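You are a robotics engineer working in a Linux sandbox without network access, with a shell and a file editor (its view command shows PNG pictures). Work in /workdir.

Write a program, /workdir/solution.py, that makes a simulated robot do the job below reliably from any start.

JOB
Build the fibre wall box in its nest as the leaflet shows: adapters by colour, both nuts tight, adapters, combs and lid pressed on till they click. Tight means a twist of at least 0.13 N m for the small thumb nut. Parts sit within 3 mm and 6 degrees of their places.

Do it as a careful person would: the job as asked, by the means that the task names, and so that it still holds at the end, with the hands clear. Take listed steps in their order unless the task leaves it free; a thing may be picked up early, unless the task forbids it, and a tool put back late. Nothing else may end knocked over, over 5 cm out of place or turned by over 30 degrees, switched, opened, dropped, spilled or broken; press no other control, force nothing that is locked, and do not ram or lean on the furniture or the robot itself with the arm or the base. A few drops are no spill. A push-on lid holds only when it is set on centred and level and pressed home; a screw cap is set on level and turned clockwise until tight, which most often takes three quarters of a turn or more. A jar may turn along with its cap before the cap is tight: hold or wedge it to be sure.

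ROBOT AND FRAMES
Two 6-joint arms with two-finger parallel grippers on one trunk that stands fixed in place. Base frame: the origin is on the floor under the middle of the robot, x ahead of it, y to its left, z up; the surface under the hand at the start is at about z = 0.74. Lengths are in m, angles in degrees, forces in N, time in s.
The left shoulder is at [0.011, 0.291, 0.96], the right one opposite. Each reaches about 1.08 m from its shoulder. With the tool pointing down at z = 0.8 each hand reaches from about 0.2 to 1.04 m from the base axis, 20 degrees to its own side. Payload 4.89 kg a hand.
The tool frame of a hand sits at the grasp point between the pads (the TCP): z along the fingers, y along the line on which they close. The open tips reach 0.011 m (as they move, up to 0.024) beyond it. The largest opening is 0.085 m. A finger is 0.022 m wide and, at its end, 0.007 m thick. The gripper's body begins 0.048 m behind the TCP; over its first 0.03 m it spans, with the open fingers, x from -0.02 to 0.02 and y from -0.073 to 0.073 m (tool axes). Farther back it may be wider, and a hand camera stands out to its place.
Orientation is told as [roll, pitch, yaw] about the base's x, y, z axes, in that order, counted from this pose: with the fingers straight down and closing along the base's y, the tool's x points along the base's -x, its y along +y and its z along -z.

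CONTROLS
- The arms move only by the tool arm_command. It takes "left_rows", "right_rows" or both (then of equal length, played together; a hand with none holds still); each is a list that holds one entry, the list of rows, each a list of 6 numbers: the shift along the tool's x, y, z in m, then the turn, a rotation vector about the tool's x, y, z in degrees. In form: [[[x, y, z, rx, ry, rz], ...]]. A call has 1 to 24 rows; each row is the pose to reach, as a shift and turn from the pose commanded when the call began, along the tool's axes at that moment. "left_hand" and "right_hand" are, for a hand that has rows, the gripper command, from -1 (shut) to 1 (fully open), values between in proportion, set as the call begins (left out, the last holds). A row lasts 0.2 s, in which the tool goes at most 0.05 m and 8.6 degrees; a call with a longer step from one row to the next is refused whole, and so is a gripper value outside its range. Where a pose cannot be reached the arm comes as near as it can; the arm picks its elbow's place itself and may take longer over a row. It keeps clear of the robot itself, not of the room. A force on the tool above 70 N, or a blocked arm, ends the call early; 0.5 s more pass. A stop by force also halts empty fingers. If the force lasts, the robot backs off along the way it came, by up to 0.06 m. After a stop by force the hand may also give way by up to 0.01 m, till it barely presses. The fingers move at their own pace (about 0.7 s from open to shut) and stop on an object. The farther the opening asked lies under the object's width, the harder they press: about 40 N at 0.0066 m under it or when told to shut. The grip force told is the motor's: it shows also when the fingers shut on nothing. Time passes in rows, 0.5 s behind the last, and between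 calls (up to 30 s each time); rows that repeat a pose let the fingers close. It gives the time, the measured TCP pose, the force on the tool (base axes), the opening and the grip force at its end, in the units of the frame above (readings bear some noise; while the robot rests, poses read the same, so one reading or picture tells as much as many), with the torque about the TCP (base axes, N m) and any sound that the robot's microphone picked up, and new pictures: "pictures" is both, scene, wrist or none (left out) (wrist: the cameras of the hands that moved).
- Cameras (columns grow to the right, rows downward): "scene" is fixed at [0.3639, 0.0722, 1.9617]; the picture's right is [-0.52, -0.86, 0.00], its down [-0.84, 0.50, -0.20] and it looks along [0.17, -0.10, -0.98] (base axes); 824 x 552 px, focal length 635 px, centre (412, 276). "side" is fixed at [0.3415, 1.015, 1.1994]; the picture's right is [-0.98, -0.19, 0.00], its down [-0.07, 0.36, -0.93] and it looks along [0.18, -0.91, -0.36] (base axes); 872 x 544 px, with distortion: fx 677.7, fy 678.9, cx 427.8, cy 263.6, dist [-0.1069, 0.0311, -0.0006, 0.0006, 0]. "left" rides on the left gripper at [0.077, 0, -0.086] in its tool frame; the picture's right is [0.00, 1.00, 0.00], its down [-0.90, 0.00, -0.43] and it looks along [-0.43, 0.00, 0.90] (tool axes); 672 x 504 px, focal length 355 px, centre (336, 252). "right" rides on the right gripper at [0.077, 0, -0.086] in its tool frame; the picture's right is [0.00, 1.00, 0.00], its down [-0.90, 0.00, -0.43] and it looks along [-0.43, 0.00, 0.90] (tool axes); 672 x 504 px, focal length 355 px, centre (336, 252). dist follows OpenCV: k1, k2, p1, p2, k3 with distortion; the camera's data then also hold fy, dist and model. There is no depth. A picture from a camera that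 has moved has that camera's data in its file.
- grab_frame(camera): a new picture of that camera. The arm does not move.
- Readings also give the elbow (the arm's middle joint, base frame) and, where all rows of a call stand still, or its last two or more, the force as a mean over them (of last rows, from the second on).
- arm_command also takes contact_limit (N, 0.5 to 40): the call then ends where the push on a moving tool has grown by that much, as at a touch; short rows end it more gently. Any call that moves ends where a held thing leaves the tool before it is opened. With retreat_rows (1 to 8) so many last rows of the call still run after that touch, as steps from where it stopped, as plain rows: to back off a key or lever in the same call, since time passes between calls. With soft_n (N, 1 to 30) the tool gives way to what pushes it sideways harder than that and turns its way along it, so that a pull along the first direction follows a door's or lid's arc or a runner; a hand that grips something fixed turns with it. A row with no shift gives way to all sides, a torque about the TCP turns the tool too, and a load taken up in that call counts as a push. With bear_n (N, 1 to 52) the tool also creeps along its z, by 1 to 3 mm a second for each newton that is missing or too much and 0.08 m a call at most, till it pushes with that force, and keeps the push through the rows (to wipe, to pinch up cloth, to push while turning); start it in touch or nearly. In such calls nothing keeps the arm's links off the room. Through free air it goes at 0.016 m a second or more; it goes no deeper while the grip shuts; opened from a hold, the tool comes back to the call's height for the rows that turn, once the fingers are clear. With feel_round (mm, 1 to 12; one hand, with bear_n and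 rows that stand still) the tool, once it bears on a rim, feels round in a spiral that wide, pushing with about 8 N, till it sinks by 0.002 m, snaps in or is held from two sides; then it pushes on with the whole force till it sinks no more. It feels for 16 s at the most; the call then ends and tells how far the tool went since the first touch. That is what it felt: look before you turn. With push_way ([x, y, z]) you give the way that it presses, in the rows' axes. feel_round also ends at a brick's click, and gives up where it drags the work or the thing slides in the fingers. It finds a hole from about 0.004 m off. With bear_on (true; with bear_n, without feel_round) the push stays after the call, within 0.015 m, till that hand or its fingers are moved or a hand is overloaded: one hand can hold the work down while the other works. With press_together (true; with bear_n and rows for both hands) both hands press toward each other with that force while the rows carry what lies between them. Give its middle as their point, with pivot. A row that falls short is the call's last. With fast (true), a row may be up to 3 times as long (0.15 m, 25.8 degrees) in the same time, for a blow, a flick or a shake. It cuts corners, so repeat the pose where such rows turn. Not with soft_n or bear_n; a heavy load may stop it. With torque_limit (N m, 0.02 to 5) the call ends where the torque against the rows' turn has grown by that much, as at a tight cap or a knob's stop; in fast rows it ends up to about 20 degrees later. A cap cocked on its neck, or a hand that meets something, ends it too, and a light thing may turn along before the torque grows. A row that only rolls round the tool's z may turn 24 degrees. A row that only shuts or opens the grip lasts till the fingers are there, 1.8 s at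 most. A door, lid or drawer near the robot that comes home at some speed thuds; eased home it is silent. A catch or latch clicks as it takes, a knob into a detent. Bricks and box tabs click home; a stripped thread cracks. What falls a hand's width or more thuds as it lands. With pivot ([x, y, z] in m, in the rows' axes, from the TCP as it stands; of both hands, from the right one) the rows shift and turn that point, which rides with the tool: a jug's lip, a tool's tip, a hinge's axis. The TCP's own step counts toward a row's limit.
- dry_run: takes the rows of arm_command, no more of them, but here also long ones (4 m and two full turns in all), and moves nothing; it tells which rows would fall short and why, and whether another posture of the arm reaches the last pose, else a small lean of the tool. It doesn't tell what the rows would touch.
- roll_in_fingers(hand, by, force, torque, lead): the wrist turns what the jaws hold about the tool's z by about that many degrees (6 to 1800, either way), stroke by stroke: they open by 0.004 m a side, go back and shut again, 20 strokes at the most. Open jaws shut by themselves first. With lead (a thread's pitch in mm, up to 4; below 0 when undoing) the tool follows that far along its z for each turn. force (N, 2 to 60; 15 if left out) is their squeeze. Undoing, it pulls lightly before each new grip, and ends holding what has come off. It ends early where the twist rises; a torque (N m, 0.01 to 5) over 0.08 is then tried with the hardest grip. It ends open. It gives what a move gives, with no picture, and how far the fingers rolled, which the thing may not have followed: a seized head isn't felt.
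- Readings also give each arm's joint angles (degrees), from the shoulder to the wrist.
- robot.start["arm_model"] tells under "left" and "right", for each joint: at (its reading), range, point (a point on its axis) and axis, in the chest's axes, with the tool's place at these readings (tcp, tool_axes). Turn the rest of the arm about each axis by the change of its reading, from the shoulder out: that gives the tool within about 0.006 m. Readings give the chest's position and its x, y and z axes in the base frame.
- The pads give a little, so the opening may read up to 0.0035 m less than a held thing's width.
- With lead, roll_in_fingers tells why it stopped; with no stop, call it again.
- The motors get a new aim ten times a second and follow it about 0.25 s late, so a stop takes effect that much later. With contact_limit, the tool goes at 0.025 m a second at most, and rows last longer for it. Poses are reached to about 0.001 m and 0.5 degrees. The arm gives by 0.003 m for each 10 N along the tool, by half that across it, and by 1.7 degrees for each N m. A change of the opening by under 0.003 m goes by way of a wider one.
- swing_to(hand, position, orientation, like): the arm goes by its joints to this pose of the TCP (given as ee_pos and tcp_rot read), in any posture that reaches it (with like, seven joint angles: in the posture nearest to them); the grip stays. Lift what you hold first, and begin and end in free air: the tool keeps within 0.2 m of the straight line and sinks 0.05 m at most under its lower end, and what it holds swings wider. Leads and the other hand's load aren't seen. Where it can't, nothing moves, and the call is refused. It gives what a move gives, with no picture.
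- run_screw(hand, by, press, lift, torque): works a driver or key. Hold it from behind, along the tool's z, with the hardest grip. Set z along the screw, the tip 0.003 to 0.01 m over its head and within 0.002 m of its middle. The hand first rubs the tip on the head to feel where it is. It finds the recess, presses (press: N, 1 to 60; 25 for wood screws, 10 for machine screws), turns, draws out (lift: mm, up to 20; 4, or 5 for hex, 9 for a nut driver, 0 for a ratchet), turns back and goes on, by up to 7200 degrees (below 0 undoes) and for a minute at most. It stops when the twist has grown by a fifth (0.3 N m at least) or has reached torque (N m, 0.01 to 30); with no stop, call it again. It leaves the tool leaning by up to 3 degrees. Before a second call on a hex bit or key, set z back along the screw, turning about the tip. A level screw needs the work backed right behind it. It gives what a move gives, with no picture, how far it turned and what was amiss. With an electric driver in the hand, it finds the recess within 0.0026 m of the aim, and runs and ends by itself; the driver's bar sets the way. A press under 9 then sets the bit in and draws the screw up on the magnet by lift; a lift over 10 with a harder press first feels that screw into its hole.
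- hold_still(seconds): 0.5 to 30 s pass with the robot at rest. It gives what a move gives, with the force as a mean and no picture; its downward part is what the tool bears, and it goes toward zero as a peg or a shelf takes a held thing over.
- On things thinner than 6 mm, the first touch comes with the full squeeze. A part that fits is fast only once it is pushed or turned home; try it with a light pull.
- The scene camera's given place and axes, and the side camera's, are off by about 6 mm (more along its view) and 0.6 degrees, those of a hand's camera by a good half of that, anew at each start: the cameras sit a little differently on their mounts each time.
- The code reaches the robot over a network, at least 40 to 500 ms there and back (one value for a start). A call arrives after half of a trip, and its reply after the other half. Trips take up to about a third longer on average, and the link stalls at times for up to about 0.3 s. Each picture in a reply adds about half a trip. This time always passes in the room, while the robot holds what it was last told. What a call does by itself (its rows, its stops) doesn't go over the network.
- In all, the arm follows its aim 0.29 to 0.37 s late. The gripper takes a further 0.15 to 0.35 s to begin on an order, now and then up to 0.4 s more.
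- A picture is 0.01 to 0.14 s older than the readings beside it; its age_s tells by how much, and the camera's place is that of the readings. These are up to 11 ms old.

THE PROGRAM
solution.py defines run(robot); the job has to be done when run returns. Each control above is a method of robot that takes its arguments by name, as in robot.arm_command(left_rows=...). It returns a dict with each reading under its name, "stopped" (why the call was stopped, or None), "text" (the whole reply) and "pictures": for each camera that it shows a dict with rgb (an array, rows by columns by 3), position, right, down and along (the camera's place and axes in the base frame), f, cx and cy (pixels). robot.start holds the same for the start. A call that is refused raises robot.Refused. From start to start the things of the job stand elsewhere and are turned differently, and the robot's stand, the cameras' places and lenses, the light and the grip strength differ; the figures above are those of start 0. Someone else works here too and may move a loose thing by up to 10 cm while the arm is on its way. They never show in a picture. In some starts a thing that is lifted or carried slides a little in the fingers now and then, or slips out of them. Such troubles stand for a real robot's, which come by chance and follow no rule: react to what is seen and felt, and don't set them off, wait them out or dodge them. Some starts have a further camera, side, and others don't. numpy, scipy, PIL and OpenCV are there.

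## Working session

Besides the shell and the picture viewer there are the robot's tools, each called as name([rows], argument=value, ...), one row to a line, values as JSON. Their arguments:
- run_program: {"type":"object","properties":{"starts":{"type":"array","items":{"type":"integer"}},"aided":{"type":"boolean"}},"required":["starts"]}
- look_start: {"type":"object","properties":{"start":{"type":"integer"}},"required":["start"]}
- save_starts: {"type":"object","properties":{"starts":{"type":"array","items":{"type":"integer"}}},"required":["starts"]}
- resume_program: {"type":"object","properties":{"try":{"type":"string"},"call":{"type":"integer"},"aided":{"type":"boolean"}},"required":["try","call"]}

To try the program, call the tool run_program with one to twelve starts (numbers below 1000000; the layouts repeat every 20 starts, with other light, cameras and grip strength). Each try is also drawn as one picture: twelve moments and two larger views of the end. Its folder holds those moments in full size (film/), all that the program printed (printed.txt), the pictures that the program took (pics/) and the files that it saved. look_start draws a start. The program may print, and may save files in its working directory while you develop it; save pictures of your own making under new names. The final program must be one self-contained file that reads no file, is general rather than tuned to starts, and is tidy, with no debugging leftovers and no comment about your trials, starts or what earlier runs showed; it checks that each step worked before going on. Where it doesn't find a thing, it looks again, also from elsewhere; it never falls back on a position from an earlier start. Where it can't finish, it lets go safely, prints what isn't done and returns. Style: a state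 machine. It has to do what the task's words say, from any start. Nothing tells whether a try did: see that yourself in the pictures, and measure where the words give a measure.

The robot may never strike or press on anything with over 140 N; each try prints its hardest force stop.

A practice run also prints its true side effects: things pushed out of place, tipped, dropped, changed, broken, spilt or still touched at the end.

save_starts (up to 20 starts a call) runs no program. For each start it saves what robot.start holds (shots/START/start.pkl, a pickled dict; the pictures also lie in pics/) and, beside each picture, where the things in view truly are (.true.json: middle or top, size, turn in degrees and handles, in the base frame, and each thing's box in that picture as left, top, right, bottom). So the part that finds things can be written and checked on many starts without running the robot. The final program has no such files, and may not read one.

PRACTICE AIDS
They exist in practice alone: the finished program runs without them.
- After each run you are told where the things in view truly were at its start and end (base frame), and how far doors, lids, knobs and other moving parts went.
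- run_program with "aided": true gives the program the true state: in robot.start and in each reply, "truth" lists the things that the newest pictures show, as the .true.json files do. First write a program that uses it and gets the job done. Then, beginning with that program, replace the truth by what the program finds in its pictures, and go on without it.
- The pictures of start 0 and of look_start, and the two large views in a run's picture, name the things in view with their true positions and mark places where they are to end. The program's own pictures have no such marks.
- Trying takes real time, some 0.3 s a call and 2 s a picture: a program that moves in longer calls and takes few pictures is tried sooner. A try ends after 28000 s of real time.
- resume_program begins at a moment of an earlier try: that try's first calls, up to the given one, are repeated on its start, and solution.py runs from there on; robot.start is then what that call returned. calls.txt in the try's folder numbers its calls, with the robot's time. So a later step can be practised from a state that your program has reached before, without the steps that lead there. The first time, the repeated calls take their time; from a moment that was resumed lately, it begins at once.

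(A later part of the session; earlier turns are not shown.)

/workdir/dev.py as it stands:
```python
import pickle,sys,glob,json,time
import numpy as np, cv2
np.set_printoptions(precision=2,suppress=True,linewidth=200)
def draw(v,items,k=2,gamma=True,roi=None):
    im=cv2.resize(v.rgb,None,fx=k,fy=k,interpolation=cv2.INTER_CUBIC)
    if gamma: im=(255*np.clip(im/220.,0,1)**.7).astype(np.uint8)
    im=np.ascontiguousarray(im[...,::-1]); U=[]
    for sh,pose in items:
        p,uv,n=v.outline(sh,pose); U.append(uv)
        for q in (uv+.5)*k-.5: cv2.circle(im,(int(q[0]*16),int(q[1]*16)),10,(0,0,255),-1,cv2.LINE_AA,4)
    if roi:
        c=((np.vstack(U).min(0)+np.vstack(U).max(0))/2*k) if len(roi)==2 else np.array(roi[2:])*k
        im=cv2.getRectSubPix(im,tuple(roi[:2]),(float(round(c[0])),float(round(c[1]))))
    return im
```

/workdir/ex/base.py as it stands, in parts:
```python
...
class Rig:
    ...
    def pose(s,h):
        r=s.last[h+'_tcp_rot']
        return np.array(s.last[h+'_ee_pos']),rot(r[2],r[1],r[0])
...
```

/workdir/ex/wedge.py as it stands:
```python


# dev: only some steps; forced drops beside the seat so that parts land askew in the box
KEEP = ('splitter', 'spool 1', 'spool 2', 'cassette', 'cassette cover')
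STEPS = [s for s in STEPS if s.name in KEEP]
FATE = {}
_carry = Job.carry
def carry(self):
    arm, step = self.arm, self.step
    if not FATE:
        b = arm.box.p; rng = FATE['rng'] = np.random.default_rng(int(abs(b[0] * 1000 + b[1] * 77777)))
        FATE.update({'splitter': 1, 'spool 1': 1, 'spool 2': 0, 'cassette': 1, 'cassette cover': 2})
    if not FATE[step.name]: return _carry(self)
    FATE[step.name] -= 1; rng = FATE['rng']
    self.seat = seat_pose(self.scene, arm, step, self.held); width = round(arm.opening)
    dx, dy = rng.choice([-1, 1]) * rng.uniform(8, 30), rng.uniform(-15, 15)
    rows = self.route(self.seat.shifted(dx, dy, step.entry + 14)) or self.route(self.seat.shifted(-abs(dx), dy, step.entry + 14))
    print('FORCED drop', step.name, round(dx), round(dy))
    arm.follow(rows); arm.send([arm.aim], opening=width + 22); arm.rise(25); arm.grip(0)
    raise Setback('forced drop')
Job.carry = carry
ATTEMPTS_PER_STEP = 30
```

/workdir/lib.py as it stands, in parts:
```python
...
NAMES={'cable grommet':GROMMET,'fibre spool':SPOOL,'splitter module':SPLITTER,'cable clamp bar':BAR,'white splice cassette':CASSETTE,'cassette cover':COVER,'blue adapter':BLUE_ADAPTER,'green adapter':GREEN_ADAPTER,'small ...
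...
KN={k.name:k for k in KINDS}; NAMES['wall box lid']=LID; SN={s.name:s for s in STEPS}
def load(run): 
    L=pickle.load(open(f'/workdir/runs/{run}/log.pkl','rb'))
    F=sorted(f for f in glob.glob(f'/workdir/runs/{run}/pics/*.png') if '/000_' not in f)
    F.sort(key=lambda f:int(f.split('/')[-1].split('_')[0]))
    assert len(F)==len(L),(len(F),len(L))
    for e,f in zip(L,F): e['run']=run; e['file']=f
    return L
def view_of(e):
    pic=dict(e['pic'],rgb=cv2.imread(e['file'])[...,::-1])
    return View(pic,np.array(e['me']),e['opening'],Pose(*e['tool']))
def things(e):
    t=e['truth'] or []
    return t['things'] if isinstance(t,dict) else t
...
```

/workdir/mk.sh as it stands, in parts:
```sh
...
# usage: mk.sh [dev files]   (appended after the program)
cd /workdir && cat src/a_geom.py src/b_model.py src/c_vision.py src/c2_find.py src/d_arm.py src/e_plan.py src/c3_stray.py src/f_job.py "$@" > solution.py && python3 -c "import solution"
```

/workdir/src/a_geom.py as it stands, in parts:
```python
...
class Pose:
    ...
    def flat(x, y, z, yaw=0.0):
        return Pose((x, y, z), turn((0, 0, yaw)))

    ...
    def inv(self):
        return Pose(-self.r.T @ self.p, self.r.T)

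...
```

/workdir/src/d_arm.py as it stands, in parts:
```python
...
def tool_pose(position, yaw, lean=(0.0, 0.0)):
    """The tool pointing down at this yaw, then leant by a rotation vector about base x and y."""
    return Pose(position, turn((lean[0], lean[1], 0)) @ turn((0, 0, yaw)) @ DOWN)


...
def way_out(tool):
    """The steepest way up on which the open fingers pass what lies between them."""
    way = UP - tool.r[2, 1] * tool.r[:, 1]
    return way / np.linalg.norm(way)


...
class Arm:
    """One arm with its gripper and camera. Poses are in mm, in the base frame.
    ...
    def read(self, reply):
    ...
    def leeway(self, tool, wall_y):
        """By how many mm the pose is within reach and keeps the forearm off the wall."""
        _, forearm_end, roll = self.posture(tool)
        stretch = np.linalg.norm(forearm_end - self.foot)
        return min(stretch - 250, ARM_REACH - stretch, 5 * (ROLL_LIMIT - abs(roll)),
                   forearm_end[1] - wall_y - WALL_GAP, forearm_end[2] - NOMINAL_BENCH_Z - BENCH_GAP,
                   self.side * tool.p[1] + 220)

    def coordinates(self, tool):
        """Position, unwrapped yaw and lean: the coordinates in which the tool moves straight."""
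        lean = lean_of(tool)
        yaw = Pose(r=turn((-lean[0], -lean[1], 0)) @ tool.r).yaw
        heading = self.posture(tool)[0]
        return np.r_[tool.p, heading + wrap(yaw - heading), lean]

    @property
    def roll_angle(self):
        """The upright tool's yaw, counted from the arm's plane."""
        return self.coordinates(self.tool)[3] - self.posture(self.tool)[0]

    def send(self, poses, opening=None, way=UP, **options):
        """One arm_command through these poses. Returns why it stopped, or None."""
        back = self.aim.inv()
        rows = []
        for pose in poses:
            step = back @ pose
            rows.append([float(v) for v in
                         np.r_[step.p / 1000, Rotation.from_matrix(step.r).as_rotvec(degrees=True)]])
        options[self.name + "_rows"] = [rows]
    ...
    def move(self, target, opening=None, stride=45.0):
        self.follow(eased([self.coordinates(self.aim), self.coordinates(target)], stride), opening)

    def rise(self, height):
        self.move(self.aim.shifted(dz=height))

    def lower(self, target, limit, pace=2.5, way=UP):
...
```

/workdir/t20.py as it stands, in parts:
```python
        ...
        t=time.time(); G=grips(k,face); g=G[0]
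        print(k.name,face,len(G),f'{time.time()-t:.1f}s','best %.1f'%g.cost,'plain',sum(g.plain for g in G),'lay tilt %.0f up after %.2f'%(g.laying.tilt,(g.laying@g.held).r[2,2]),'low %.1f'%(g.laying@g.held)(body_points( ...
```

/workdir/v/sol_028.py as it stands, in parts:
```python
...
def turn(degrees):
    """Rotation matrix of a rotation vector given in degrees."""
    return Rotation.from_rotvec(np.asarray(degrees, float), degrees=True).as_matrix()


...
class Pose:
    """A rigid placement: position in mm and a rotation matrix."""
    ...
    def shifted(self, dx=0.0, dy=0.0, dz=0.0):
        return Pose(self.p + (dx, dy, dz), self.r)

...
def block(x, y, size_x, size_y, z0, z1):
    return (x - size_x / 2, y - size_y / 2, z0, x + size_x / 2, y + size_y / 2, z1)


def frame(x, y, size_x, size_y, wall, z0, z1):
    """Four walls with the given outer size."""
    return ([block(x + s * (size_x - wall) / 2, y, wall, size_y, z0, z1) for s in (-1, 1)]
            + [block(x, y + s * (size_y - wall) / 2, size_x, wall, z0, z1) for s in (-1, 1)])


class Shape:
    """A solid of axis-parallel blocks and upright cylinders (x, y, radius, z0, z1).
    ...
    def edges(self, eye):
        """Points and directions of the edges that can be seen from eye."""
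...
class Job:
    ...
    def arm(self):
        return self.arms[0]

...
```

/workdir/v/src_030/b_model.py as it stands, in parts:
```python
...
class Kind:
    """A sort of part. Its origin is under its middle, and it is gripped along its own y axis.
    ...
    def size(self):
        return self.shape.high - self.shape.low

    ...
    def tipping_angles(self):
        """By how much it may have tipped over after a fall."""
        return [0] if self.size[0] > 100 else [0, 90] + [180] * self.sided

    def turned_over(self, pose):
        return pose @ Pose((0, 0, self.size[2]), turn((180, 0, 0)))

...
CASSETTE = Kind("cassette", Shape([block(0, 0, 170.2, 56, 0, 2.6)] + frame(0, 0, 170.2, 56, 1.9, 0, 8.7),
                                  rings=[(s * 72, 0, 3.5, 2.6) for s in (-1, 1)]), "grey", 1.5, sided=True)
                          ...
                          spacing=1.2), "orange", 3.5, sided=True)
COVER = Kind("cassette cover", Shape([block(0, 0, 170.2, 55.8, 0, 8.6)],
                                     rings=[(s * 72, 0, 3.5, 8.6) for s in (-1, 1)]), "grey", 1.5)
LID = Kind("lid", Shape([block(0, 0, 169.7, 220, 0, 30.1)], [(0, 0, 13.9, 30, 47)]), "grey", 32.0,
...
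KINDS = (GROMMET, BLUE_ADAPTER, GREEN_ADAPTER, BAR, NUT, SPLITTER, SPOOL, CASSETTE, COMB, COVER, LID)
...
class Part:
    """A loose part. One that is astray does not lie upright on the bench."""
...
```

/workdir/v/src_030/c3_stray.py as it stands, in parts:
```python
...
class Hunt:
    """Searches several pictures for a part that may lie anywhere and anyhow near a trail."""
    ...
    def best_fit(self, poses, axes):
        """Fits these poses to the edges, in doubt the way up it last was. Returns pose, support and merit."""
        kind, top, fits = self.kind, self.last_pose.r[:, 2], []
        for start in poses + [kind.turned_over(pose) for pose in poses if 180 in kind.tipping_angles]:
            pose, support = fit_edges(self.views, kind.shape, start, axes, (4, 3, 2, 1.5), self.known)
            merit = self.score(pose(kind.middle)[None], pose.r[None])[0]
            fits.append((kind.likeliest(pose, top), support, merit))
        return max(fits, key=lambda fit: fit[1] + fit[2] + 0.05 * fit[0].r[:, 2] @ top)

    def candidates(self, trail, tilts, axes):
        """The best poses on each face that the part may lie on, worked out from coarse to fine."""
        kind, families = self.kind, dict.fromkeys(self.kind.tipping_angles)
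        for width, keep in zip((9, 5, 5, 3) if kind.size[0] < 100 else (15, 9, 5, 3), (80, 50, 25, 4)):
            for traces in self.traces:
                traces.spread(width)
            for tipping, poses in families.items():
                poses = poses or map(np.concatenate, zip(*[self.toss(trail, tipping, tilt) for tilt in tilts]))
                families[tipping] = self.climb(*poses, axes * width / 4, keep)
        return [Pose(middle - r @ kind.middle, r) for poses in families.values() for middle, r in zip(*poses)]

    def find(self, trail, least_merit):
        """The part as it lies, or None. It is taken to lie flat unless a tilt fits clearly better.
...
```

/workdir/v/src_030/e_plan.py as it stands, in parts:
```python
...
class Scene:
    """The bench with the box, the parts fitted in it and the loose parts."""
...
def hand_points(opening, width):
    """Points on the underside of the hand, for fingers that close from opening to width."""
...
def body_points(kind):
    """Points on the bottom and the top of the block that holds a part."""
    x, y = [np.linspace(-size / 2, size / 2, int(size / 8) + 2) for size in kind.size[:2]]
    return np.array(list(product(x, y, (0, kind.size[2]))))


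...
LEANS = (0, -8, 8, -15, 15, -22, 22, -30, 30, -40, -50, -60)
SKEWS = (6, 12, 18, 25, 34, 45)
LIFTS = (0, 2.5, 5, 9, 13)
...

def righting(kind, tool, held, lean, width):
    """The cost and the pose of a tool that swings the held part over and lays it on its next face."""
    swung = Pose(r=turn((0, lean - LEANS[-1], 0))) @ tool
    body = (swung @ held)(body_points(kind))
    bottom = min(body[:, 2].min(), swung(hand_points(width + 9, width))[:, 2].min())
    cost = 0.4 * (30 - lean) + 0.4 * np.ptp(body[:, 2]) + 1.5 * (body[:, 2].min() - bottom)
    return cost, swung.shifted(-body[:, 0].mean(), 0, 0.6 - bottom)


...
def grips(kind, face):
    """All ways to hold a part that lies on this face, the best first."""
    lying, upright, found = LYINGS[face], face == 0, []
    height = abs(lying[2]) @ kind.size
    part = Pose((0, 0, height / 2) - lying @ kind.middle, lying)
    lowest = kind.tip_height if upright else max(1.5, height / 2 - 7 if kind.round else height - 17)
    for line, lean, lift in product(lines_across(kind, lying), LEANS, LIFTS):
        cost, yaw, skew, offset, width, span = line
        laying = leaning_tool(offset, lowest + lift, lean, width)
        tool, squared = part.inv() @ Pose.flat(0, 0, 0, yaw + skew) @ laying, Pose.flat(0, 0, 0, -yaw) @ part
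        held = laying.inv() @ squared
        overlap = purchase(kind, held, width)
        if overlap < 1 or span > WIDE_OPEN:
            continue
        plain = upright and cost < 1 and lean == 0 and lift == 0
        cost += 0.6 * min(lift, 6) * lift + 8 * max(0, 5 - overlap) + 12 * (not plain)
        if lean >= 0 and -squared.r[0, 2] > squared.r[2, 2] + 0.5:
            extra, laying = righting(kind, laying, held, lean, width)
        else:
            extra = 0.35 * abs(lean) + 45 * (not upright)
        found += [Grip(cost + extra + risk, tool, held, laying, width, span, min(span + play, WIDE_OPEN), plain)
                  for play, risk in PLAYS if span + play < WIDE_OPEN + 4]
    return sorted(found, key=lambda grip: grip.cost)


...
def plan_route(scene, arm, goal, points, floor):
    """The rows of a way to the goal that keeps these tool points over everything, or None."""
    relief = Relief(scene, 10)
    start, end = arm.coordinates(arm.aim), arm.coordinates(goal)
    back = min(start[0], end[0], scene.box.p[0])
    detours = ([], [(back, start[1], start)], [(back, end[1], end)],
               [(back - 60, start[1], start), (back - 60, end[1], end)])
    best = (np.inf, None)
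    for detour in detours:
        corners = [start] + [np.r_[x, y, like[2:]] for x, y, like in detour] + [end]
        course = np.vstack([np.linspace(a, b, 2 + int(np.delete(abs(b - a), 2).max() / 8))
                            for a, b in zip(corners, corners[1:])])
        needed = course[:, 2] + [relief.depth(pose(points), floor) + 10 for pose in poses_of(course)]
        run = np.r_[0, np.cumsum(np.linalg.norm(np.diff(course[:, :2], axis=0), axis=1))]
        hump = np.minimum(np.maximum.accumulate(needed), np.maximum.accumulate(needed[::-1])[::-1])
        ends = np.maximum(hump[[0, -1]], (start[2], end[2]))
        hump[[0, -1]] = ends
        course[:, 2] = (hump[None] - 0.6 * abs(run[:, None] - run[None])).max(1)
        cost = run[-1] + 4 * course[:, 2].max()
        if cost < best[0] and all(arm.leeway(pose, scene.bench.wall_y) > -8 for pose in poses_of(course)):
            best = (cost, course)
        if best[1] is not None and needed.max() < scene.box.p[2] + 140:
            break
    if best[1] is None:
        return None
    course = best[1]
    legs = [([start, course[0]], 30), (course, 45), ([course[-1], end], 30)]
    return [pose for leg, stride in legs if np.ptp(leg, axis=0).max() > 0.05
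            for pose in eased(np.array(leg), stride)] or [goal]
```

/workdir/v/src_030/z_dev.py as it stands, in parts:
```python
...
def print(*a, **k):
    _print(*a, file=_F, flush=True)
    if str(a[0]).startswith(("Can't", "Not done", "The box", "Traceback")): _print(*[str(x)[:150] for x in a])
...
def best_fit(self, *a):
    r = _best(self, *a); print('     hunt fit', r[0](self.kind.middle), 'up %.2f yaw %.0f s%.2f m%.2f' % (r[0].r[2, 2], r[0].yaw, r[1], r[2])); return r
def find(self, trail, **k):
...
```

View /workdir/v/a.png

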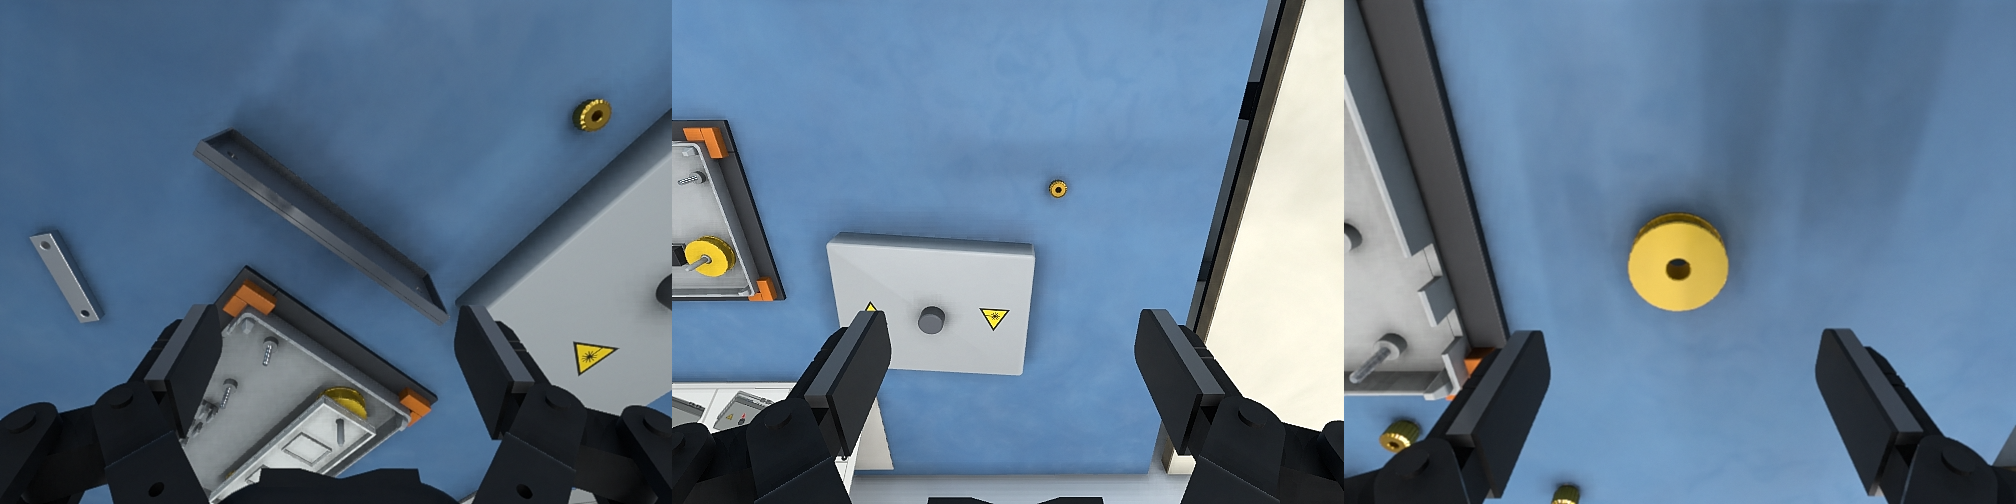

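```bash
cd /workdir && sed -n '/FORCED drop spool/,$p' runs/031_start437/dev.txt | head -14 | cut -c1-170; grep -B12 "FORCED drop spool" runs/031_start437/dev.txt | cut -c1-170 | head -14; cat lib.py | head -40; python3 - <<'EOF'
from lib import *
import pickle
st=pickle.load(open('shots/17/start.pkl','rb'))
from types import SimpleNamespace as NS
for n in('left','right'):
    a=Arm(NS(start=st),n)
    for z in (780,820,850,880,920):
        print(n,z,[round(a.leeway(tool_pose((792,122,z),y),-600)) for y in (0,90,-90,180)])
EOF
```

```text
FORCED drop spool 1 9 5
   #111 t280 r n11 p[793.1 123.  826.2] d[ 1.   0.2 -1.4] a0.3 F[ 0.4 -0.2  0.2] T-0.01 w43.5 g29   
   #112 t282 r n1 p[793.  122.9 826.1] d[-0.1 -0.1 -0.1] a0.0 F[-0.1  0.1  0.1] T-0.03 w65.7 g0 66  
   #113 t283 r n2 p[794.1 123.8 851.6] d[1.  0.8 0.4] a0.1 F[0.5 0.1 0.8] T0.02 w65.7 g0   
   #114 t285 r n1 p[793.7 123.7 851.3] d[-0.4 -0.1 -0.3] a0.1 F[-0.  -0.   0.1] T-0.01 w0.2 g22 0  
Setback in CARRY: forced drop
RECOVER spool 1
   #115 t286 r n1 p[793.7 123.7 851.4] d[-0.4 -0.1 -0.2] a0.1 F[-0.   0.2 -0.1] T-0.01 w7.8 g0 9.2  
   #116 t288 r n2 p[792.  122.1 880.9] d[-2.1 -1.7 -0.7] a0.1 F[-0.3  0.4  1. ] T0.00 w7.8 g0   
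INSPECT spool 1
     fit inspect spool 1 d[0. 0. 0.] tilt0.0 a0.0 s0.00 views 0 clicked False
APPROACH spool 1
SEARCH spool 1
Setback in SEARCH: no free way for the arm
   #104 t262 r n1 p[784.1  45.5 827.2] d[0.  0.1 0. ] a0.0 F[-0.  -0.1 -0.1] T0.00 w85.0 g0 85.2  
     fit check d[0.2 0.3 0. ] a0.1 s0.64
APPROACH spool 1
   #105 t266 r n8 p[553.7  92.9 814.3] d[-1.3  0.9  1. ] a0.2 F[ 0.6 -0.9 -0.1] T0.01 w85.0 g0 85.2  
   #106 t267 r n1 p[553.8  92.8 814.4] d[ 0.1 -0.1  0.1] a0.1 F[ 0.  -0.1  0. ] T0.02 w85.0 g0   
  plan right [555.5  90.8 740.3] -0.0 0.3 True  grip [ 0.   0.  22.9] 90 0 lay 0 w 43.9 43.9 57.9 tool tilt 0
GRASP spool 1
   #107 t269 r n1 p[555.5  90.6 813.4] d[-0.  -0.2  0.1] a0.2 F[-0.4 -0.7  0.4] T0.00 w58.4 g0 57.9  
   #108 t273 r n13 p[555.7  89.5 769.8] d[ 0.2 -1.3 -0.5] a0.2 F[-0.3  0.3 -0. ] T0.00 w58.4 g0   
   #109 t274 r n4 p[554.9  91.5 763.2] d[-0.6  0.7 -0.1] a0.6 F[ 0.1  0.2 -0.1] T0.03 w58.4 g0   
   #110 t277 r n1 p[554.8  91.6 763.6] d[-0.1  0.1  0.4] a0.1 F[ 0.  -0.1  0.3] T0.00 w43.5 g28 0  
  held [ 0.8  0.  23.2] 0.0 -0.0
FORCED drop spool 1 9 5
import glob,pickle,time,json,sys
for f in ('a_geom','b_model','c_vision','c2_find','d_arm','e_plan','c3_stray'): exec(open(f'/workdir/src/{f}.py').read())
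from dev import draw
NAMES={'cable grommet':GROMMET,'fibre spool':SPOOL,'splitter module':SPLITTER,'cable clamp bar':BAR,'white splice cassette':CASSETTE,'cassette cover':COVER,'blue adapter':BLUE_ADAPTER,'green adapter':GREEN_ADAPTER,'small thumb nut':NUT,'splice comb':COMB}
def true_parts(things):
    if isinstance(things,dict): things=things['things']
    return [Part(NAMES[t['name']],Pose.flat(t['centre'][0]*1000,t['centre'][1]*1000,740,t['yaw']+(90 if t['name']=='splice comb' else 0))) for t in things if t['name'] in NAMES]
def layout(s):
    P=[]
    for f in glob.glob(f'/workdir/shots/{s%20}/pics/*.true.json'):
        for p in true_parts(json.load(open(f))):
            if not any(np.linalg.norm(q.pose.p-p.pose.p)<3 for q in P): P.append(p)
    return P
def mkview(e,me): return View(e['pic'],np.array(me),e['opening'],Pose(*e['tool']))
def survey(d):
    L=pickle.load(open(d+'/log.pkl','rb')); R={e['h']:e for e in L if e['tag']=='result'}
    return [(e['h'],mkview(e,R[e['h']]['me'])) for e in L if e['tag']=='survey'],Pose(*R['right']['box']),L
KN={k.name:k for k in KINDS}; NAMES['wall box lid']=LID; SN={s.name:s for s in STEPS}
def load(run): 
    L=pickle.load(open(f'/workdir/runs/{run}/log.pkl','rb'))
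    F=sorted(f for f in glob.glob(f'/workdir/runs/{run}/pics/*.png') if '/000_' not in f)
    F.sort(key=lambda f:int(f.split('/')[-1].split('_')[0]))
    assert len(F)==len(L),(len(F),len(L))
    for e,f in zip(L,F): e['run']=run; e['file']=f
    return L
def view_of(e):
    pic=dict(e['pic'],rgb=cv2.imread(e['file'])[...,::-1])
    return View(pic,np.array(e['me']),e['opening'],Pose(*e['tool']))
def things(e):
    t=e['truth'] or []
    return t['things'] if isinstance(t,dict) else t
def kind_of(e): return SN[e['tag'].split(' ',1)[1]].kind
def montage(ims,n=3,f='v/a.png'):
    while len(ims)%n: ims.append(0*ims[0])
    cv2.imwrite(f,np.vstack([np.hstack(ims[i:i+n]) for i in range(0,len(ims),n)]))
left 780 [124, 124, 124, -13]
left 820 [120, 120, 120, -13]
left 850 [115, 115, 115, -13]
left 880 [108, 108, 108, -13]
left 920 [98, 98, 98, -13]
right 780 [3, 3, 3, 3]
right 820 [-1, -1, -1, -1]
right 850 [-6, -6, -6, -6]
right 880 [-11, -11, -11, -11]
right 920 [-20, -20, -20, -20]
```

```bash
cd /workdir && python3 - <<'EOF'
def sub(f,a,b):
    s=open(f).read(); assert s.count(a)==1,(f,a,s.count(a)); open(f,'w').write(s.replace(a,b))
sub('src/b_model.py','''    @property
    def viewing_height(self):''','''    @property
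    def large(self):
        return self.size[0] > 100

    @property
    def viewing_height(self):''')
sub('src/b_model.py','''        return [0] if self.size[0] > 100 else [0, 90] + [180] * self.sided''',
'''        return [0] + [90] * (not self.knob) + [180] * (self.sided and not self.large)''')
sub('src/b_model.py','''COVER = Kind("cassette cover", Shape([block(0, 0, 170.2, 55.8, 0, 8.6)],
                                     rings=[(s * 72, 0, 3.5, 8.6) for s in (-1, 1)]), "grey", 1.5)''',
'''COVER = Kind("cassette cover", Shape([block(0, 0, 170.2, 55.8, 6.2, 8.6)] + frame(0, 0, 170.2, 55.8, 1.9, 0, 6.2),
                                     rings=[(s * 72, 0, 3.5, 8.6) for s in (-1, 1)]), "grey", 1.5, sided=True)''')
sub('src/c3_stray.py','''        for start in poses + [kind.turned_over(pose) for pose in poses if 180 in kind.tipping_angles]:
''','''        poses = poses + [kind.turned_over(pose) for pose in poses if kind.sided]
        for start in [pose for pose in poses if not kind.large or pose.r[2, 2] > -0.3]:
''')
sub('src/c3_stray.py','''(9, 5, 5, 3) if kind.size[0] < 100 else (15, 9, 5, 3)''','''(15, 9, 5, 3) if kind.large else (9, 5, 5, 3)''')
sub('src/e_plan.py','''def righting(kind, tool, held, lean, width):
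    """The cost and the pose of a tool that swings the held part over and lays it on its next face."""
    swung = Pose(r=turn((0, lean - LEANS[-1], 0))) @ tool
    body = (swung @ held)(body_points(kind))
    bottom = min(body[:, 2].min(), swung(hand_points(width + 9, width))[:, 2].min())
    cost = 0.4 * (30 - lean) + 0.4 * np.ptp(body[:, 2]) + 1.5 * (body[:, 2].min() - bottom)
    return cost, swung.shifted(-body[:, 0].mean(), 0, 0.6 - bottom)''','''def righting(kind, tool, held, width, swing):
    """The cost and the pose of a tool that swings the held part over, so that it ends on its next face."""
    swung = Pose(r=turn(swing)) @ tool
    body = (swung @ held)(body_points(kind))
    bottom = min(body[:, 2].min(), swung(hand_points(width + 9, width))[:, 2].min())
    cost = 0.4 * (90 - swing[1]) + 0.4 * np.ptp(body[:, 2]) + 1.5 * (body[:, 2].min() - bottom)
    return cost, swung.shifted(*-body[:, :2].mean(0), 0.6 - bottom)''')
sub('src/e_plan.py','''        if lean >= 0 and -squared.r[0, 2] > squared.r[2, 2] + 0.5:
            extra, laying = righting(kind, laying, held, lean, width)
''','''        top = squared.r[:, 2]
        if lean >= 0 and -top[0] > top[2] + 0.5:
            extra, laying = righting(kind, laying, held, width, (0, lean - LEANS[-1], 0))
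        elif kind.large and abs(top[1]) > 0.5:
            extra, laying = righting(kind, laying, held, width, (TOPPLING_LEAN * top[1], 0, 0))
''')
sub('src/e_plan.py','''SKEWS = (6''','''TOPPLING_LEAN = 40.0
SKEWS = (6''')
sub('src/e_plan.py','''    best = (np.inf, None)
    for detour''','''    best, least_leeway = (np.inf, None), min(arm.leeway(arm.aim, scene.bench.wall_y), 0) - 8
    for detour''')
sub('src/e_plan.py','''scene.bench.wall_y) > -8 for pose''','''scene.bench.wall_y) > least_leeway for pose''')
sub('src/d_arm.py','''        self.move(self.aim.shifted(dz=height))
''','''        self.move(self.aim.shifted(*height * way_out(self.aim)))
''')
EOF
./mk.sh && python3 - <<'EOF'
from lib import *
for k in (CASSETTE,COVER):
    for f in (2,3):
        G=grips(k,f); print(k.name,f,len(G))
        for g in G[:2]+G[len(G)//2:len(G)//2+1]:
            p=g.laying@g.held; print('  %.1f'%g.cost,np.round(g.tool.p),'lay tilt %.0f'%g.laying.tilt,'top',np.round(p.r[:,2],2),'low %.1f'%p(body_points(k))[:,2].min(),g.opening)
print(len(COVER.shape.points),len(COVER.shape.edges(np.array([50,50,200.]))[0]),len(Shape([block(0, 0, 170.2, 55.8, 0, 8.6)],rings=[(s * 72, 0, 3.5, 8.6) for s in (-1, 1)]).edges(np.array([50,50,200.]))[0]))
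import importlib.util,sys
sp=importlib.util.spec_from_file_location('old','v/sol_028.py'); old=importlib.util.module_from_spec(sp); sys.modules['old']=old; sp.loader.exec_module(old)
for k,ko in zip(KINDS,old.KINDS):
    for f in range(6):
        a,b=grips(k,f),old.grips(ko,f)
        same=len(a)==len(b) and np.allclose(sorted(x.cost for x in a),sorted(y.cost for y in b)) and np.allclose(np.sort([x.laying.p for x in a],0),np.sort([y.laying.p for y in b],0),atol=1e-6)
        if not same: print('differs',k.name,f,len(a),len(b))
EOF
```

```text
cassette 2 10080
  67.4 [ 3. 37.  4.] lay tilt 42 top [ 0.   -0.77  0.64] low 0.6 22.70000000000001
  67.4 [-3. 37.  4.] lay tilt 42 top [-0.   -0.77  0.64] low 0.6 22.70000000000001
  104.3 [-28.  46.   4.] lay tilt 42 top [ 0.   -0.77  0.64] low 0.6 22.70000000000001
cassette 3 10080
  67.4 [  3. -37.   4.] lay tilt 42 top [0.   0.77 0.64] low 0.6 22.70000000000001
  67.4 [ -3. -37.   4.] lay tilt 42 top [-0.    0.77  0.64] low 0.6 22.70000000000001
  104.3 [-28. -46.   4.] lay tilt 42 top [0.   0.77 0.64] low 0.6 22.70000000000001
cassette cover 2 10080
  67.3 [ 3. 37.  4.] lay tilt 42 top [ 0.   -0.77  0.64] low 0.6 22.600000000000012
  67.3 [-3. 37.  4.] lay tilt 42 top [-0.   -0.77  0.64] low 0.6 22.600000000000012
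  104.3 [-28.  46.   4.] lay tilt 42 top [ 0.   -0.77  0.64] low 0.6 22.600000000000012
cassette cover 3 10080
  67.3 [  3. -37.   4.] lay tilt 42 top [0.   0.77 0.64] low 0.6 22.600000000000012
  67.3 [ -3. -37.   4.] lay tilt 42 top [-0.    0.77  0.64] low 0.6 22.600000000000012
  104.3 [-28. -46.   4.] lay tilt 42 top [0.   0.77 0.64] low 0.6 22.600000000000012
570 271 261
differs cassette 2 10080 10080
differs cassette 3 10080 10080
differs cassette 4 14136 14136
differs cassette 5 14136 14136
differs cassette cover 2 10080 10080
differs cassette cover 3 10080 10080
differs cassette cover 4 14116 14104
differs cassette cover 5 14116 14104
```

```bash
cd /workdir && cat > t51.py <<'EOF'
# replay hunts for large parts, compare with truth
from lib import *
from types import SimpleNamespace as NS
part,n=int(sys.argv[1]),int(sys.argv[2]); i=0
_c=Hunt.best_fit
def cand(self,*a): r=_c(self,*a); self.fits=getattr(self,'fits',[])+[r]; return r
Hunt.best_fit=cand
for d in sorted(sum([glob.glob('runs/'+a+'*') for a in sys.argv[3:]],[])):
    L=load(d[5:]); G=[]; seen={}
    for j,e in enumerate(L):
        if 'trail' in e:
            if G and G[-1][-1]['trail'] is e['trail'] and e['call']-G[-1][-1]['call']<5: G[-1].append(e)
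            else: G.append([e])
    for g in G:
        e=g[-1]; box=Pose(*e['box']); k=KN[e['kind']]
        if k not in (COVER,CASSETTE): continue
        T=[p for x in g for p in things(x) if NAMES.get(p['name']) is k]
        c=np.array(T[-1]['centre'])*1000 if T else None
        key=(k.name,None if c is None else tuple(np.round(c/6)))
        seen[key]=seen.get(key,0)+1
        if seen[key]>3 or (c is not None and c[2]<746 and seen[key]>1): continue
        i+=1
        if i%n!=part: continue
        sc=Scene(box,NS(wall_y=e['wall'],leaflet=None)); sc.fitted=[SN[x] for x in e['fit']]; sc.loose=[Part(KN[a],Pose(*p)) for a,p in e['loose']]
        sc.last_poses[k]=Pose.flat(*e['trail'][1],90); t0=time.time()
        h=Hunt([view_of(x) for x in g],e['tone'],k,sc); r=h.find(e['trail'],0.345); f,t=h.fits
        pose,s,m=f if min(f[1]/0.8-t[1],f[2]/0.9-t[2])>0 else t
        err=-1 if c is None else np.linalg.norm(pose(k.middle)-c)
        if not(r and err>=0 and err<3 and c[2]<746 and pose.r[2,2]>.999): print(d[5:],e['call'],k.name[-5:],'OK ' if r else 'no ','s%.2f m%.2f'%(s,m),'err %.0f'%err,'true',None if c is None else np.round(box.inv()(c)),'top',np.round(pose.r[:,2],2),'%.0fs'%(time.time()-t0),flush=True)
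print('n',i)
EOF
(OMP_NUM_THREADS=1 python3 t51.py 0 2 030 031 > v/h0.txt 2>&1 & OMP_NUM_THREADS=1 python3 t51.py 1 2 030 031 > v/h1.txt 2>&1; wait); cat v/h0.txt v/h1.txt | sort | cut -c5-
```

```text
start402 484 sette OK  s0.96 m0.34 err 1 true [ 73. -57.  36.] top [ 0.47 -0.03  0.88] 6s
start402 632 cover OK  s0.92 m0.46 err 1 true [ 94. -17.  28.] top [ 0.37 -0.04  0.93] 7s
start403 448 sette no  s0.52 m0.70 err 170 true [ 71. -75.  34.] top [0.87 0.   0.49] 7s
start403 595 cover OK  s0.93 m0.44 err 1 true [ 92. -14.  28.] top [ 0.37 -0.02  0.93] 6s
start405 529 cover OK  s0.78 m0.35 err 1 true [14. 71. 40.] top [-0.32 -0.    0.95] 6s
start411 436 sette OK  s0.91 m0.65 err 1 true [115. -57.  16.] top [0.07 0.08 0.99] 7s
start411 535 cover OK  s0.89 m0.19 err 1 true [60. -8. 39.] top [ 0.77 -0.04  0.64] 6s
start411 559 cover no  s0.79 m0.17 err 1 true [60. -8. 39.] top [ 0.76 -0.04  0.64] 7s
start411 583 cover OK  s0.84 m0.20 err 1 true [60. -8. 39.] top [ 0.77 -0.03  0.64] 6s
start411 598 cover OK  s0.86 m0.26 err 1 true [61. -8. 39.] top [ 0.76 -0.04  0.65] 6s
start411 613 cover OK  s0.86 m0.28 err 1 true [61. -8. 39.] top [ 0.77 -0.04  0.64] 6s
start411 629 cover OK  s0.86 m0.29 err 1 true [61. -8. 39.] top [ 0.76 -0.04  0.65] 6s
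start413 512 sette OK  s0.95 m0.37 err 1 true [ 57. -32.  37.] top [0.47 0.15 0.87] 7s
start413 664 cover OK  s0.91 m0.33 err 1 true [ 34. -18.  43.] top [-0.07  0.08  0.99] 6s
start417 428 sette OK  s0.95 m0.55 err 1 true [  49. -138.   32.] top [-0.03 -0.33  0.94] 7s
start417 536 cover OK  s0.93 m0.51 err 1 true [ 87. -42.  30.] top [ 0.36 -0.04  0.93] 6s
start419 520 sette OK  s0.89 m0.32 err 1 true [ 54. -82.  43.] top [ 0.52 -0.19  0.83] 7s
start420 226 sette OK  s0.97 m0.39 err 1 true [-8.  2. 22.] top [-0.28  0.01  0.96] 7s
start420 292 cover OK  s0.68 m0.63 err 243 true [ 2. 16. 33.] top [ 0.79 -0.02  0.62] 6s
start420 342 cover no  s0.83 m0.20 err 1 true [61. 12. 39.] top [0.76 0.03 0.65] 6s
start420 366 cover no  s0.83 m0.18 err 0 true [61. 12. 39.] top [0.76 0.03 0.64] 6s
start420 385 cover OK  s0.86 m0.61 err 1 true [-80. 204.  28.] top [ 0.04 -1.    0.  ] 7s
start420 404 cover OK  s0.86 m0.61 err 1 true [-83. 202.  28.] top [ 0.05 -1.    0.  ] 6s
start420 423 cover OK  s0.87 m0.63 err 1 true [-80. 202.  28.] top [ 0.05 -1.    0.  ] 6s
start420 442 cover OK  s0.89 m0.64 err 1 true [-82. 202.  28.] top [ 0.05 -1.    0.  ] 8s
start420 461 cover OK  s0.87 m0.59 err 1 true [-81. 202.  28.] top [ 0.04 -1.    0.  ] 8s
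start420 542 cover OK  s0.89 m0.65 err 1 true [-81. 204.  28.] top [ 0.05 -1.    0.  ] 7s
start420 561 cover OK  s0.86 m0.72 err 1 true [-80. 202.  28.] top [ 0.04 -1.    0.  ] 7s
start423 232 sette OK  s0.88 m0.41 err 2 true [ -5. -14.  23.] top [-0.29  0.01  0.96] 7s
start423 307 cover OK  s0.87 m0.37 err 1 true [13.  0. 40.] top [-0.36  0.    0.93] 6s
start423 356 cover OK  s0.99 m0.55 err 1 true [128.  -1.   8.] top [ 0.11 -0.    0.99] 6s
start426 266 sette OK  s0.96 m0.41 err 1 true [-2.  5. 23.] top [-0.32  0.    0.95] 7s
start426 367 cover OK  s0.86 m0.30 err 1 true [-11.  12.  26.] top [-0.43  0.02  0.9 ] 6s
start426 419 cover OK  s0.86 m0.35 err 1 true [-11.  13.  26.] top [-0.43  0.03  0.9 ] 6s
start426 446 cover OK  s0.91 m0.40 err 2 true [-11.  16.  26.] top [-0.41  0.03  0.91] 7s
start426 492 cover OK  s0.82 m0.43 err 1 true [-31.   2.  35.] top [-0.05  0.    1.  ] 6s
start426 540 cover OK  s0.86 m0.81 err 1 true [-146.  -33.   10.] top [-0.08 -0.02  1.  ] 6s
start428 253 sette OK  s0.99 m0.38 err 0 true [71.  4. 28.] top [0. 0. 1.] 7s
start428 315 cover OK  s0.67 m0.68 err 240 true [-14.  -9.  26.] top [ 0.79 -0.01  0.61] 6s
start428 364 cover OK  s0.82 m0.32 err 1 true [13.  2. 40.] top [-0.36 -0.    0.93] 6s
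start431 232 sette OK  s0.68 m0.31 err 3 true [59. -5. 33.] top [0.8  0.01 0.59] 6s
start431 251 sette OK  s0.98 m0.91 err 0 true [-156.   -1.   28.] top [ 1. -0.  0.] 7s
start431 275 sette no  s0.35 m0.04 err 222 true [-156.   -1.   28.] top [ 0.82 -0.    0.57] 7s
start431 294 sette OK  s0.97 m0.88 err 1 true [-217.    3.   28.] top [-1.  0.  0.] 8s
start431 313 sette OK  s1.00 m0.91 err 1 true [-217.   -1.   28.] top [ 1.   -0.01  0.  ] 8s
start431 332 sette OK  s0.98 m0.91 err 1 true [-218.    1.   28.] top [ 1.   -0.02  0.  ] 7s
start431 418 sette OK  s0.99 m0.91 err 0 true [-215.   -0.   28.] top [ 1.   -0.02  0.  ] 7s
start433 257 sette OK  s0.83 m0.35 err 1 true [59. -3. 33.] top [0.71 0.   0.7 ] 7s
start433 276 sette OK  s0.96 m0.87 err 1 true [-158.  -98.   28.] top [ 1. -0.  0.] 7s
start433 300 sette no  s0.32 m0.04 err 259 true [-158.  -98.   28.] top [ 0.86 -0.01  0.51] 7s
start433 319 sette OK  s0.99 m0.89 err 1 true [-238.  -99.   28.] top [ 1.   -0.01  0.  ] 7s
start433 393 cover OK  s0.86 m0.35 err 1 true [-14.  -4.  26.] top [-0.43 -0.03  0.9 ] 7s
start433 443 cover no  s0.42 m0.12 err 40 true [60. 15. 39.] top [-0.58 -0.04  0.82] 6s
start433 467 cover no  s0.81 m0.18 err 1 true [60. 15. 39.] top [0.76 0.03 0.64] 6s
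start433 486 cover OK  s0.87 m0.75 err 0 true [-163.  -80.   28.] top [1.   0.05 0.  ] 6s
start433 510 cover no  s0.73 m0.17 err 216 true [-163.  -80.   28.] top [-0.33 -0.01  0.94] 6s
start433 534 cover OK  s0.88 m0.36 err 0 true [-163.  -80.   28.] top [1.   0.05 0.  ] 6s
start433 597 cover OK  s0.80 m0.73 err 0 true [-162.  -79.   28.] top [1.   0.05 0.  ] 6s
start433 616 cover OK  s0.92 m0.74 err 0 true [-165.  -77.   28.] top [1.   0.05 0.  ] 6s
start435 216 sette OK  s0.95 m0.38 err 0 true [-4.  9. 23.] top [-0.3  -0.    0.95] 7s
start435 281 cover no  s0.54 m0.69 err 243 true [13. -2. 40.] top [ 0.79 -0.01  0.61] 6s
start435 332 cover OK  s0.79 m0.31 err 1 true [-0.  7. 33.] top [-0.5   0.05  0.87] 6s
```

```bash
cd /workdir && sed -e "s/^KEEP = .*/KEEP = ('cassette', 'cassette cover')/" -e "s/dx, dy = .*/dx, dy = rng.uniform(10, 14) if step.kind is CASSETTE else rng.uniform(20, 26), rng.uniform(-12, 12)/" -e "s/'cassette cover': 2/'cassette cover': 1/" ex/wedge.py > ex/wedge2.py && ./mk.sh src/z_dev.py ex/wedge2.py
```

```text
(no output)
```

run_program(starts=[440,451,453,457], aided=true)

```text
start 440: the program ran to its end; ended at 511 s after 215 calls; force stops 0; side effects: none; picture: runs/032_start440/film.png
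truly, at the start (base frame, m): cable grommet middle [0.388, -0.058, 0.747], turned 78.0 degrees; cable grommet middle [0.535, -0.246, 0.747], turned -106.0 degrees; fibre spool middle [0.472, -0.027, 0.747], turned 103.0 degrees; fibre spool middle [0.534, -0.411, 0.747], turned 31.0 degrees; splitter module middle [0.726, -0.373, 0.746], turned 86.0 degrees; cable clamp bar middle [0.451, 0.081, 0.744], turned 140.0 degrees; white splice cassette middle [0.878, -0.335, 0.744], turned -95.0 degrees; cassette cover middle [0.796, -0.051, 0.744], turned -104.0 degrees; blue adapter middle [0.68, -0.186, 0.745], turned -114.0 degrees; blue adapter middle [0.538, -0.173, 0.745], turned 112.0 degrees; green adapter middle [0.531, -0.324, 0.745], turned 179.0 degrees; green adapter middle [0.618, -0.12, 0.745], turned -59.0 degrees; small thumb nut middle [0.644, 0.393, 0.746], turned -126.0 degrees; small thumb nut middle [0.418, 0.411, 0.746], turned 50.0 degrees; splice comb middle [0.443, -0.185, 0.745], turned -41.0 degrees; splice comb middle [0.603, -0.362, 0.745], turned -165.0 degrees
truly, at the end (base frame, m): cable grommet middle [0.388, -0.058, 0.747], turned 78.0 degrees; cable grommet middle [0.535, -0.246, 0.747], turned -106.0 degrees; fibre spool middle [0.472, -0.027, 0.747], turned 103.0 degrees; fibre spool middle [0.534, -0.411, 0.747], turned 31.0 degrees; splitter module middle [0.726, -0.373, 0.746], turned 86.0 degrees; cable clamp bar middle [0.451, 0.081, 0.744], turned 140.0 degrees; white splice cassette middle [0.683, 0.045, 0.769], turned -90.0 degrees; cassette cover middle [0.683, 0.045, 0.778], turned -90.0 degrees; blue adapter middle [0.68, -0.186, 0.745], turned -114.0 degrees; blue adapter middle [0.538, -0.173, 0.745], turned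 112.0 degrees; green adapter middle [0.531, -0.324, 0.745], turned 179.0 degrees; green adapter middle [0.618, -0.12, 0.745], turned -59.0 degrees; small thumb nut middle [0.644, 0.393, 0.746], turned -126.0 degrees; small thumb nut middle [0.418, 0.411, 0.746], turned 50.0 degrees; splice comb middle [0.443, -0.185, 0.745], turned -41.0 degrees; splice comb middle [0.603, -0.362, 0.745], turned -165.0 degrees
The box is built.

start 451: the program ran to its end; ended at 515 s after 201 calls; force stops 0; side effects: none; picture: runs/032_start451/film.png
truly, at the start (base frame, m): cable grommet middle [0.826, -0.249, 0.747], turned 112.0 degrees; cable grommet middle [0.944, -0.303, 0.747], turned -139.0 degrees; fibre spool middle [0.65, -0.206, 0.747], turned -89.0 degrees; fibre spool middle [0.552, -0.436, 0.747], turned 40.0 degrees; splitter module middle [0.802, -0.341, 0.746], turned 109.0 degrees; cable clamp bar middle [0.492, 0.272, 0.744], turned 119.0 degrees; white splice cassette middle [0.932, -0.395, 0.744], turned 17.0 degrees; cassette cover middle [0.884, -0.188, 0.744], turned -91.0 degrees; blue adapter middle [0.758, -0.226, 0.745], turned -62.0 degrees; blue adapter middle [0.729, -0.331, 0.745], turned -128.0 degrees; green adapter middle [0.592, -0.353, 0.745], turned -117.0 degrees; green adapter middle [0.642, -0.295, 0.745], turned -81.0 degrees; small thumb nut middle [0.507, 0.155, 0.746], turned 166.0 degrees; small thumb nut middle [0.714, 0.397, 0.746], turned 139.0 degrees; splice comb middle [0.535, -0.291, 0.745], turned 23.0 degrees; splice comb middle [0.631, -0.429, 0.745], turned -168.0 degrees
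truly, at the end (base frame, m): cable grommet middle [0.826, -0.249, 0.747], turned 112.0 degrees; cable grommet middle [0.944, -0.303, 0.747], turned -139.0 degrees; fibre spool middle [0.65, -0.206, 0.747], turned -89.0 degrees; fibre spool middle [0.552, -0.436, 0.747], turned 40.0 degrees; splitter module middle [0.802, -0.341, 0.746], turned 109.0 degrees; cable clamp bar middle [0.492, 0.272, 0.744], turned 119.0 degrees; white splice cassette middle [0.783, -0.055, 0.769], turned 90.0 degrees; cassette cover middle [0.783, -0.055, 0.778], turned -90.0 degrees; blue adapter middle [0.758, -0.226, 0.745], turned -62.0 degrees; blue adapter middle [0.729, -0.331, 0.745], turned -128.0 degrees; green adapter middle [0.592, -0.353, 0.745], turned -117.0 degrees; green adapter middle [0.642, -0.295, 0.745], turned -81.0 degrees; small thumb nut middle [0.507, 0.155, 0.746], turned 166.0 degrees; small thumb nut middle [0.714, 0.397, 0.746], turned 139.0 degrees; splice comb middle [0.535, -0.291, 0.745], turned 23.0 degrees; splice comb middle [0.631, -0.429, 0.745], turned -168.0 degrees
The box is built.

start 453: the program ran to its end; ended at 525 s after 203 calls; force stops 0; side effects: none; picture: runs/032_start453/film.png
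truly, at the start (base frame, m): cable grommet middle [0.651, -0.29, 0.747], turned 168.0 degrees; cable grommet middle [0.616, -0.321, 0.747], turned 179.0 degrees; fibre spool middle [0.995, -0.275, 0.747], turned -118.0 degrees; fibre spool middle [0.661, -0.141, 0.747], turned 8.0 degrees; splitter module middle [0.767, -0.41, 0.746], turned -156.0 degrees; cable clamp bar middle [0.536, 0.107, 0.744], turned 119.0 degrees; white splice cassette middle [0.869, -0.345, 0.744], turned 92.0 degrees; cassette cover middle [0.899, 0.039, 0.744], turned 95.0 degrees; blue adapter middle [0.819, -0.171, 0.745], turned 150.0 degrees; blue adapter middle [0.769, -0.236, 0.745], turned -106.0 degrees; green adapter middle [0.782, -0.324, 0.745], turned -29.0 degrees; green adapter middle [0.696, -0.198, 0.745], turned -102.0 degrees; small thumb nut middle [0.658, 0.211, 0.746], turned 44.0 degrees; small thumb nut middle [0.647, 0.29, 0.746], turned 172.0 degrees; splice comb middle [0.605, -0.251, 0.745], turned 173.0 degrees; splice comb middle [0.545, -0.251, 0.745], turned 154.0 degrees
truly, at the end (base frame, m): cable grommet middle [0.651, -0.29, 0.747], turned 168.0 degrees; cable grommet middle [0.616, -0.321, 0.747], turned 179.0 degrees; fibre spool middle [0.995, -0.275, 0.747], turned -118.0 degrees; fibre spool middle [0.661, -0.141, 0.747], turned 8.0 degrees; splitter module middle [0.767, -0.41, 0.746], turned -156.0 degrees; cable clamp bar middle [0.536, 0.107, 0.744], turned 119.0 degrees; white splice cassette middle [0.782, 0.045, 0.769], turned -90.0 degrees; cassette cover middle [0.783, 0.045, 0.778], turned 90.0 degrees; blue adapter middle [0.819, -0.171, 0.745], turned 150.0 degrees; blue adapter middle [0.769, -0.236, 0.745], turned -106.0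 degrees; green adapter middle [0.782, -0.324, 0.745], turned -29.0 degrees; green adapter middle [0.696, -0.198, 0.745], turned -102.0 degrees; small thumb nut middle [0.658, 0.211, 0.746], turned 44.0 degrees; small thumb nut middle [0.647, 0.29, 0.746], turned 172.0 degrees; splice comb middle [0.605, -0.251, 0.745], turned 173.0 degrees; splice comb middle [0.545, -0.251, 0.745], turned 154.0 degrees
The box is built.

start 457: the program ran to its end; ended at 683 s after 238 calls; force stops 0; side effects: none; picture: runs/032_start457/film.png
truly, at the start (base frame, m): cable grommet middle [0.61, -0.103, 0.747], turned -9.0 degrees; cable grommet middle [0.669, -0.102, 0.747], turned 34.0 degrees; fibre spool middle [0.555, 0.09, 0.747], turned 175.0 degrees; fibre spool middle [0.892, -0.216, 0.747], turned 87.0 degrees; splitter module middle [0.624, -0.308, 0.746], turned 17.0 degrees; cable clamp bar middle [0.676, 0.472, 0.744], turned 0.0 degrees; white splice cassette middle [0.865, -0.404, 0.744], turned -91.0 degrees; cassette cover middle [0.898, -0.024, 0.744], turned -87.0 degrees; blue adapter middle [0.759, -0.153, 0.745], turned -102.0 degrees; blue adapter middle [0.802, -0.199, 0.745], turned -114.0 degrees; green adapter middle [0.812, -0.263, 0.745], turned 21.0 degrees; green adapter middle [0.77, -0.11, 0.745], turned -77.0 degrees; small thumb nut middle [0.723, 0.207, 0.746], turned 12.0 degrees; small thumb nut middle [0.633, 0.272, 0.746], turned -58.0 degrees; splice comb middle [0.534, -0.15, 0.745], turned -134.0 degrees; splice comb middle [0.664, -0.413, 0.745], turned 2.0 degrees
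truly, at the end (base frame, m): cable grommet middle [0.61, -0.103, 0.747], turned -9.0 degrees; cable grommet middle [0.669, -0.102, 0.747], turned 34.0 degrees; fibre spool middle [0.555, 0.09, 0.747], turned 175.0 degrees; fibre spool middle [0.892, -0.216, 0.747], turned 87.0 degrees; splitter module middle [0.624, -0.308, 0.746], turned 17.0 degrees; cable clamp bar middle [0.676, 0.472, 0.744], turned 0.0 degrees; white splice cassette middle [0.783, 0.045, 0.769], turned 90.0 degrees; cassette cover middle [0.784, 0.045, 0.778], turned -90.0 degrees; blue adapter middle [0.759, -0.153, 0.745], turned -102.0 degrees; blue adapter middle [0.802, -0.199, 0.745], turned -114.0 degrees; green adapter middle [0.812, -0.263, 0.745], turned 21.0 degrees; green adapter middle [0.77, -0.11, 0.745], turned -77.0 degrees; small thumb nut middle [0.723, 0.207, 0.746], turned 12.0 degrees; small thumb nut middle [0.633, 0.272, 0.746], turned -58.0 degrees; splice comb middle [0.534, -0.15, 0.745], turned -134.0 degrees; splice comb middle [0.664, -0.413, 0.745], turned 2.0 degrees
The box is built.
```

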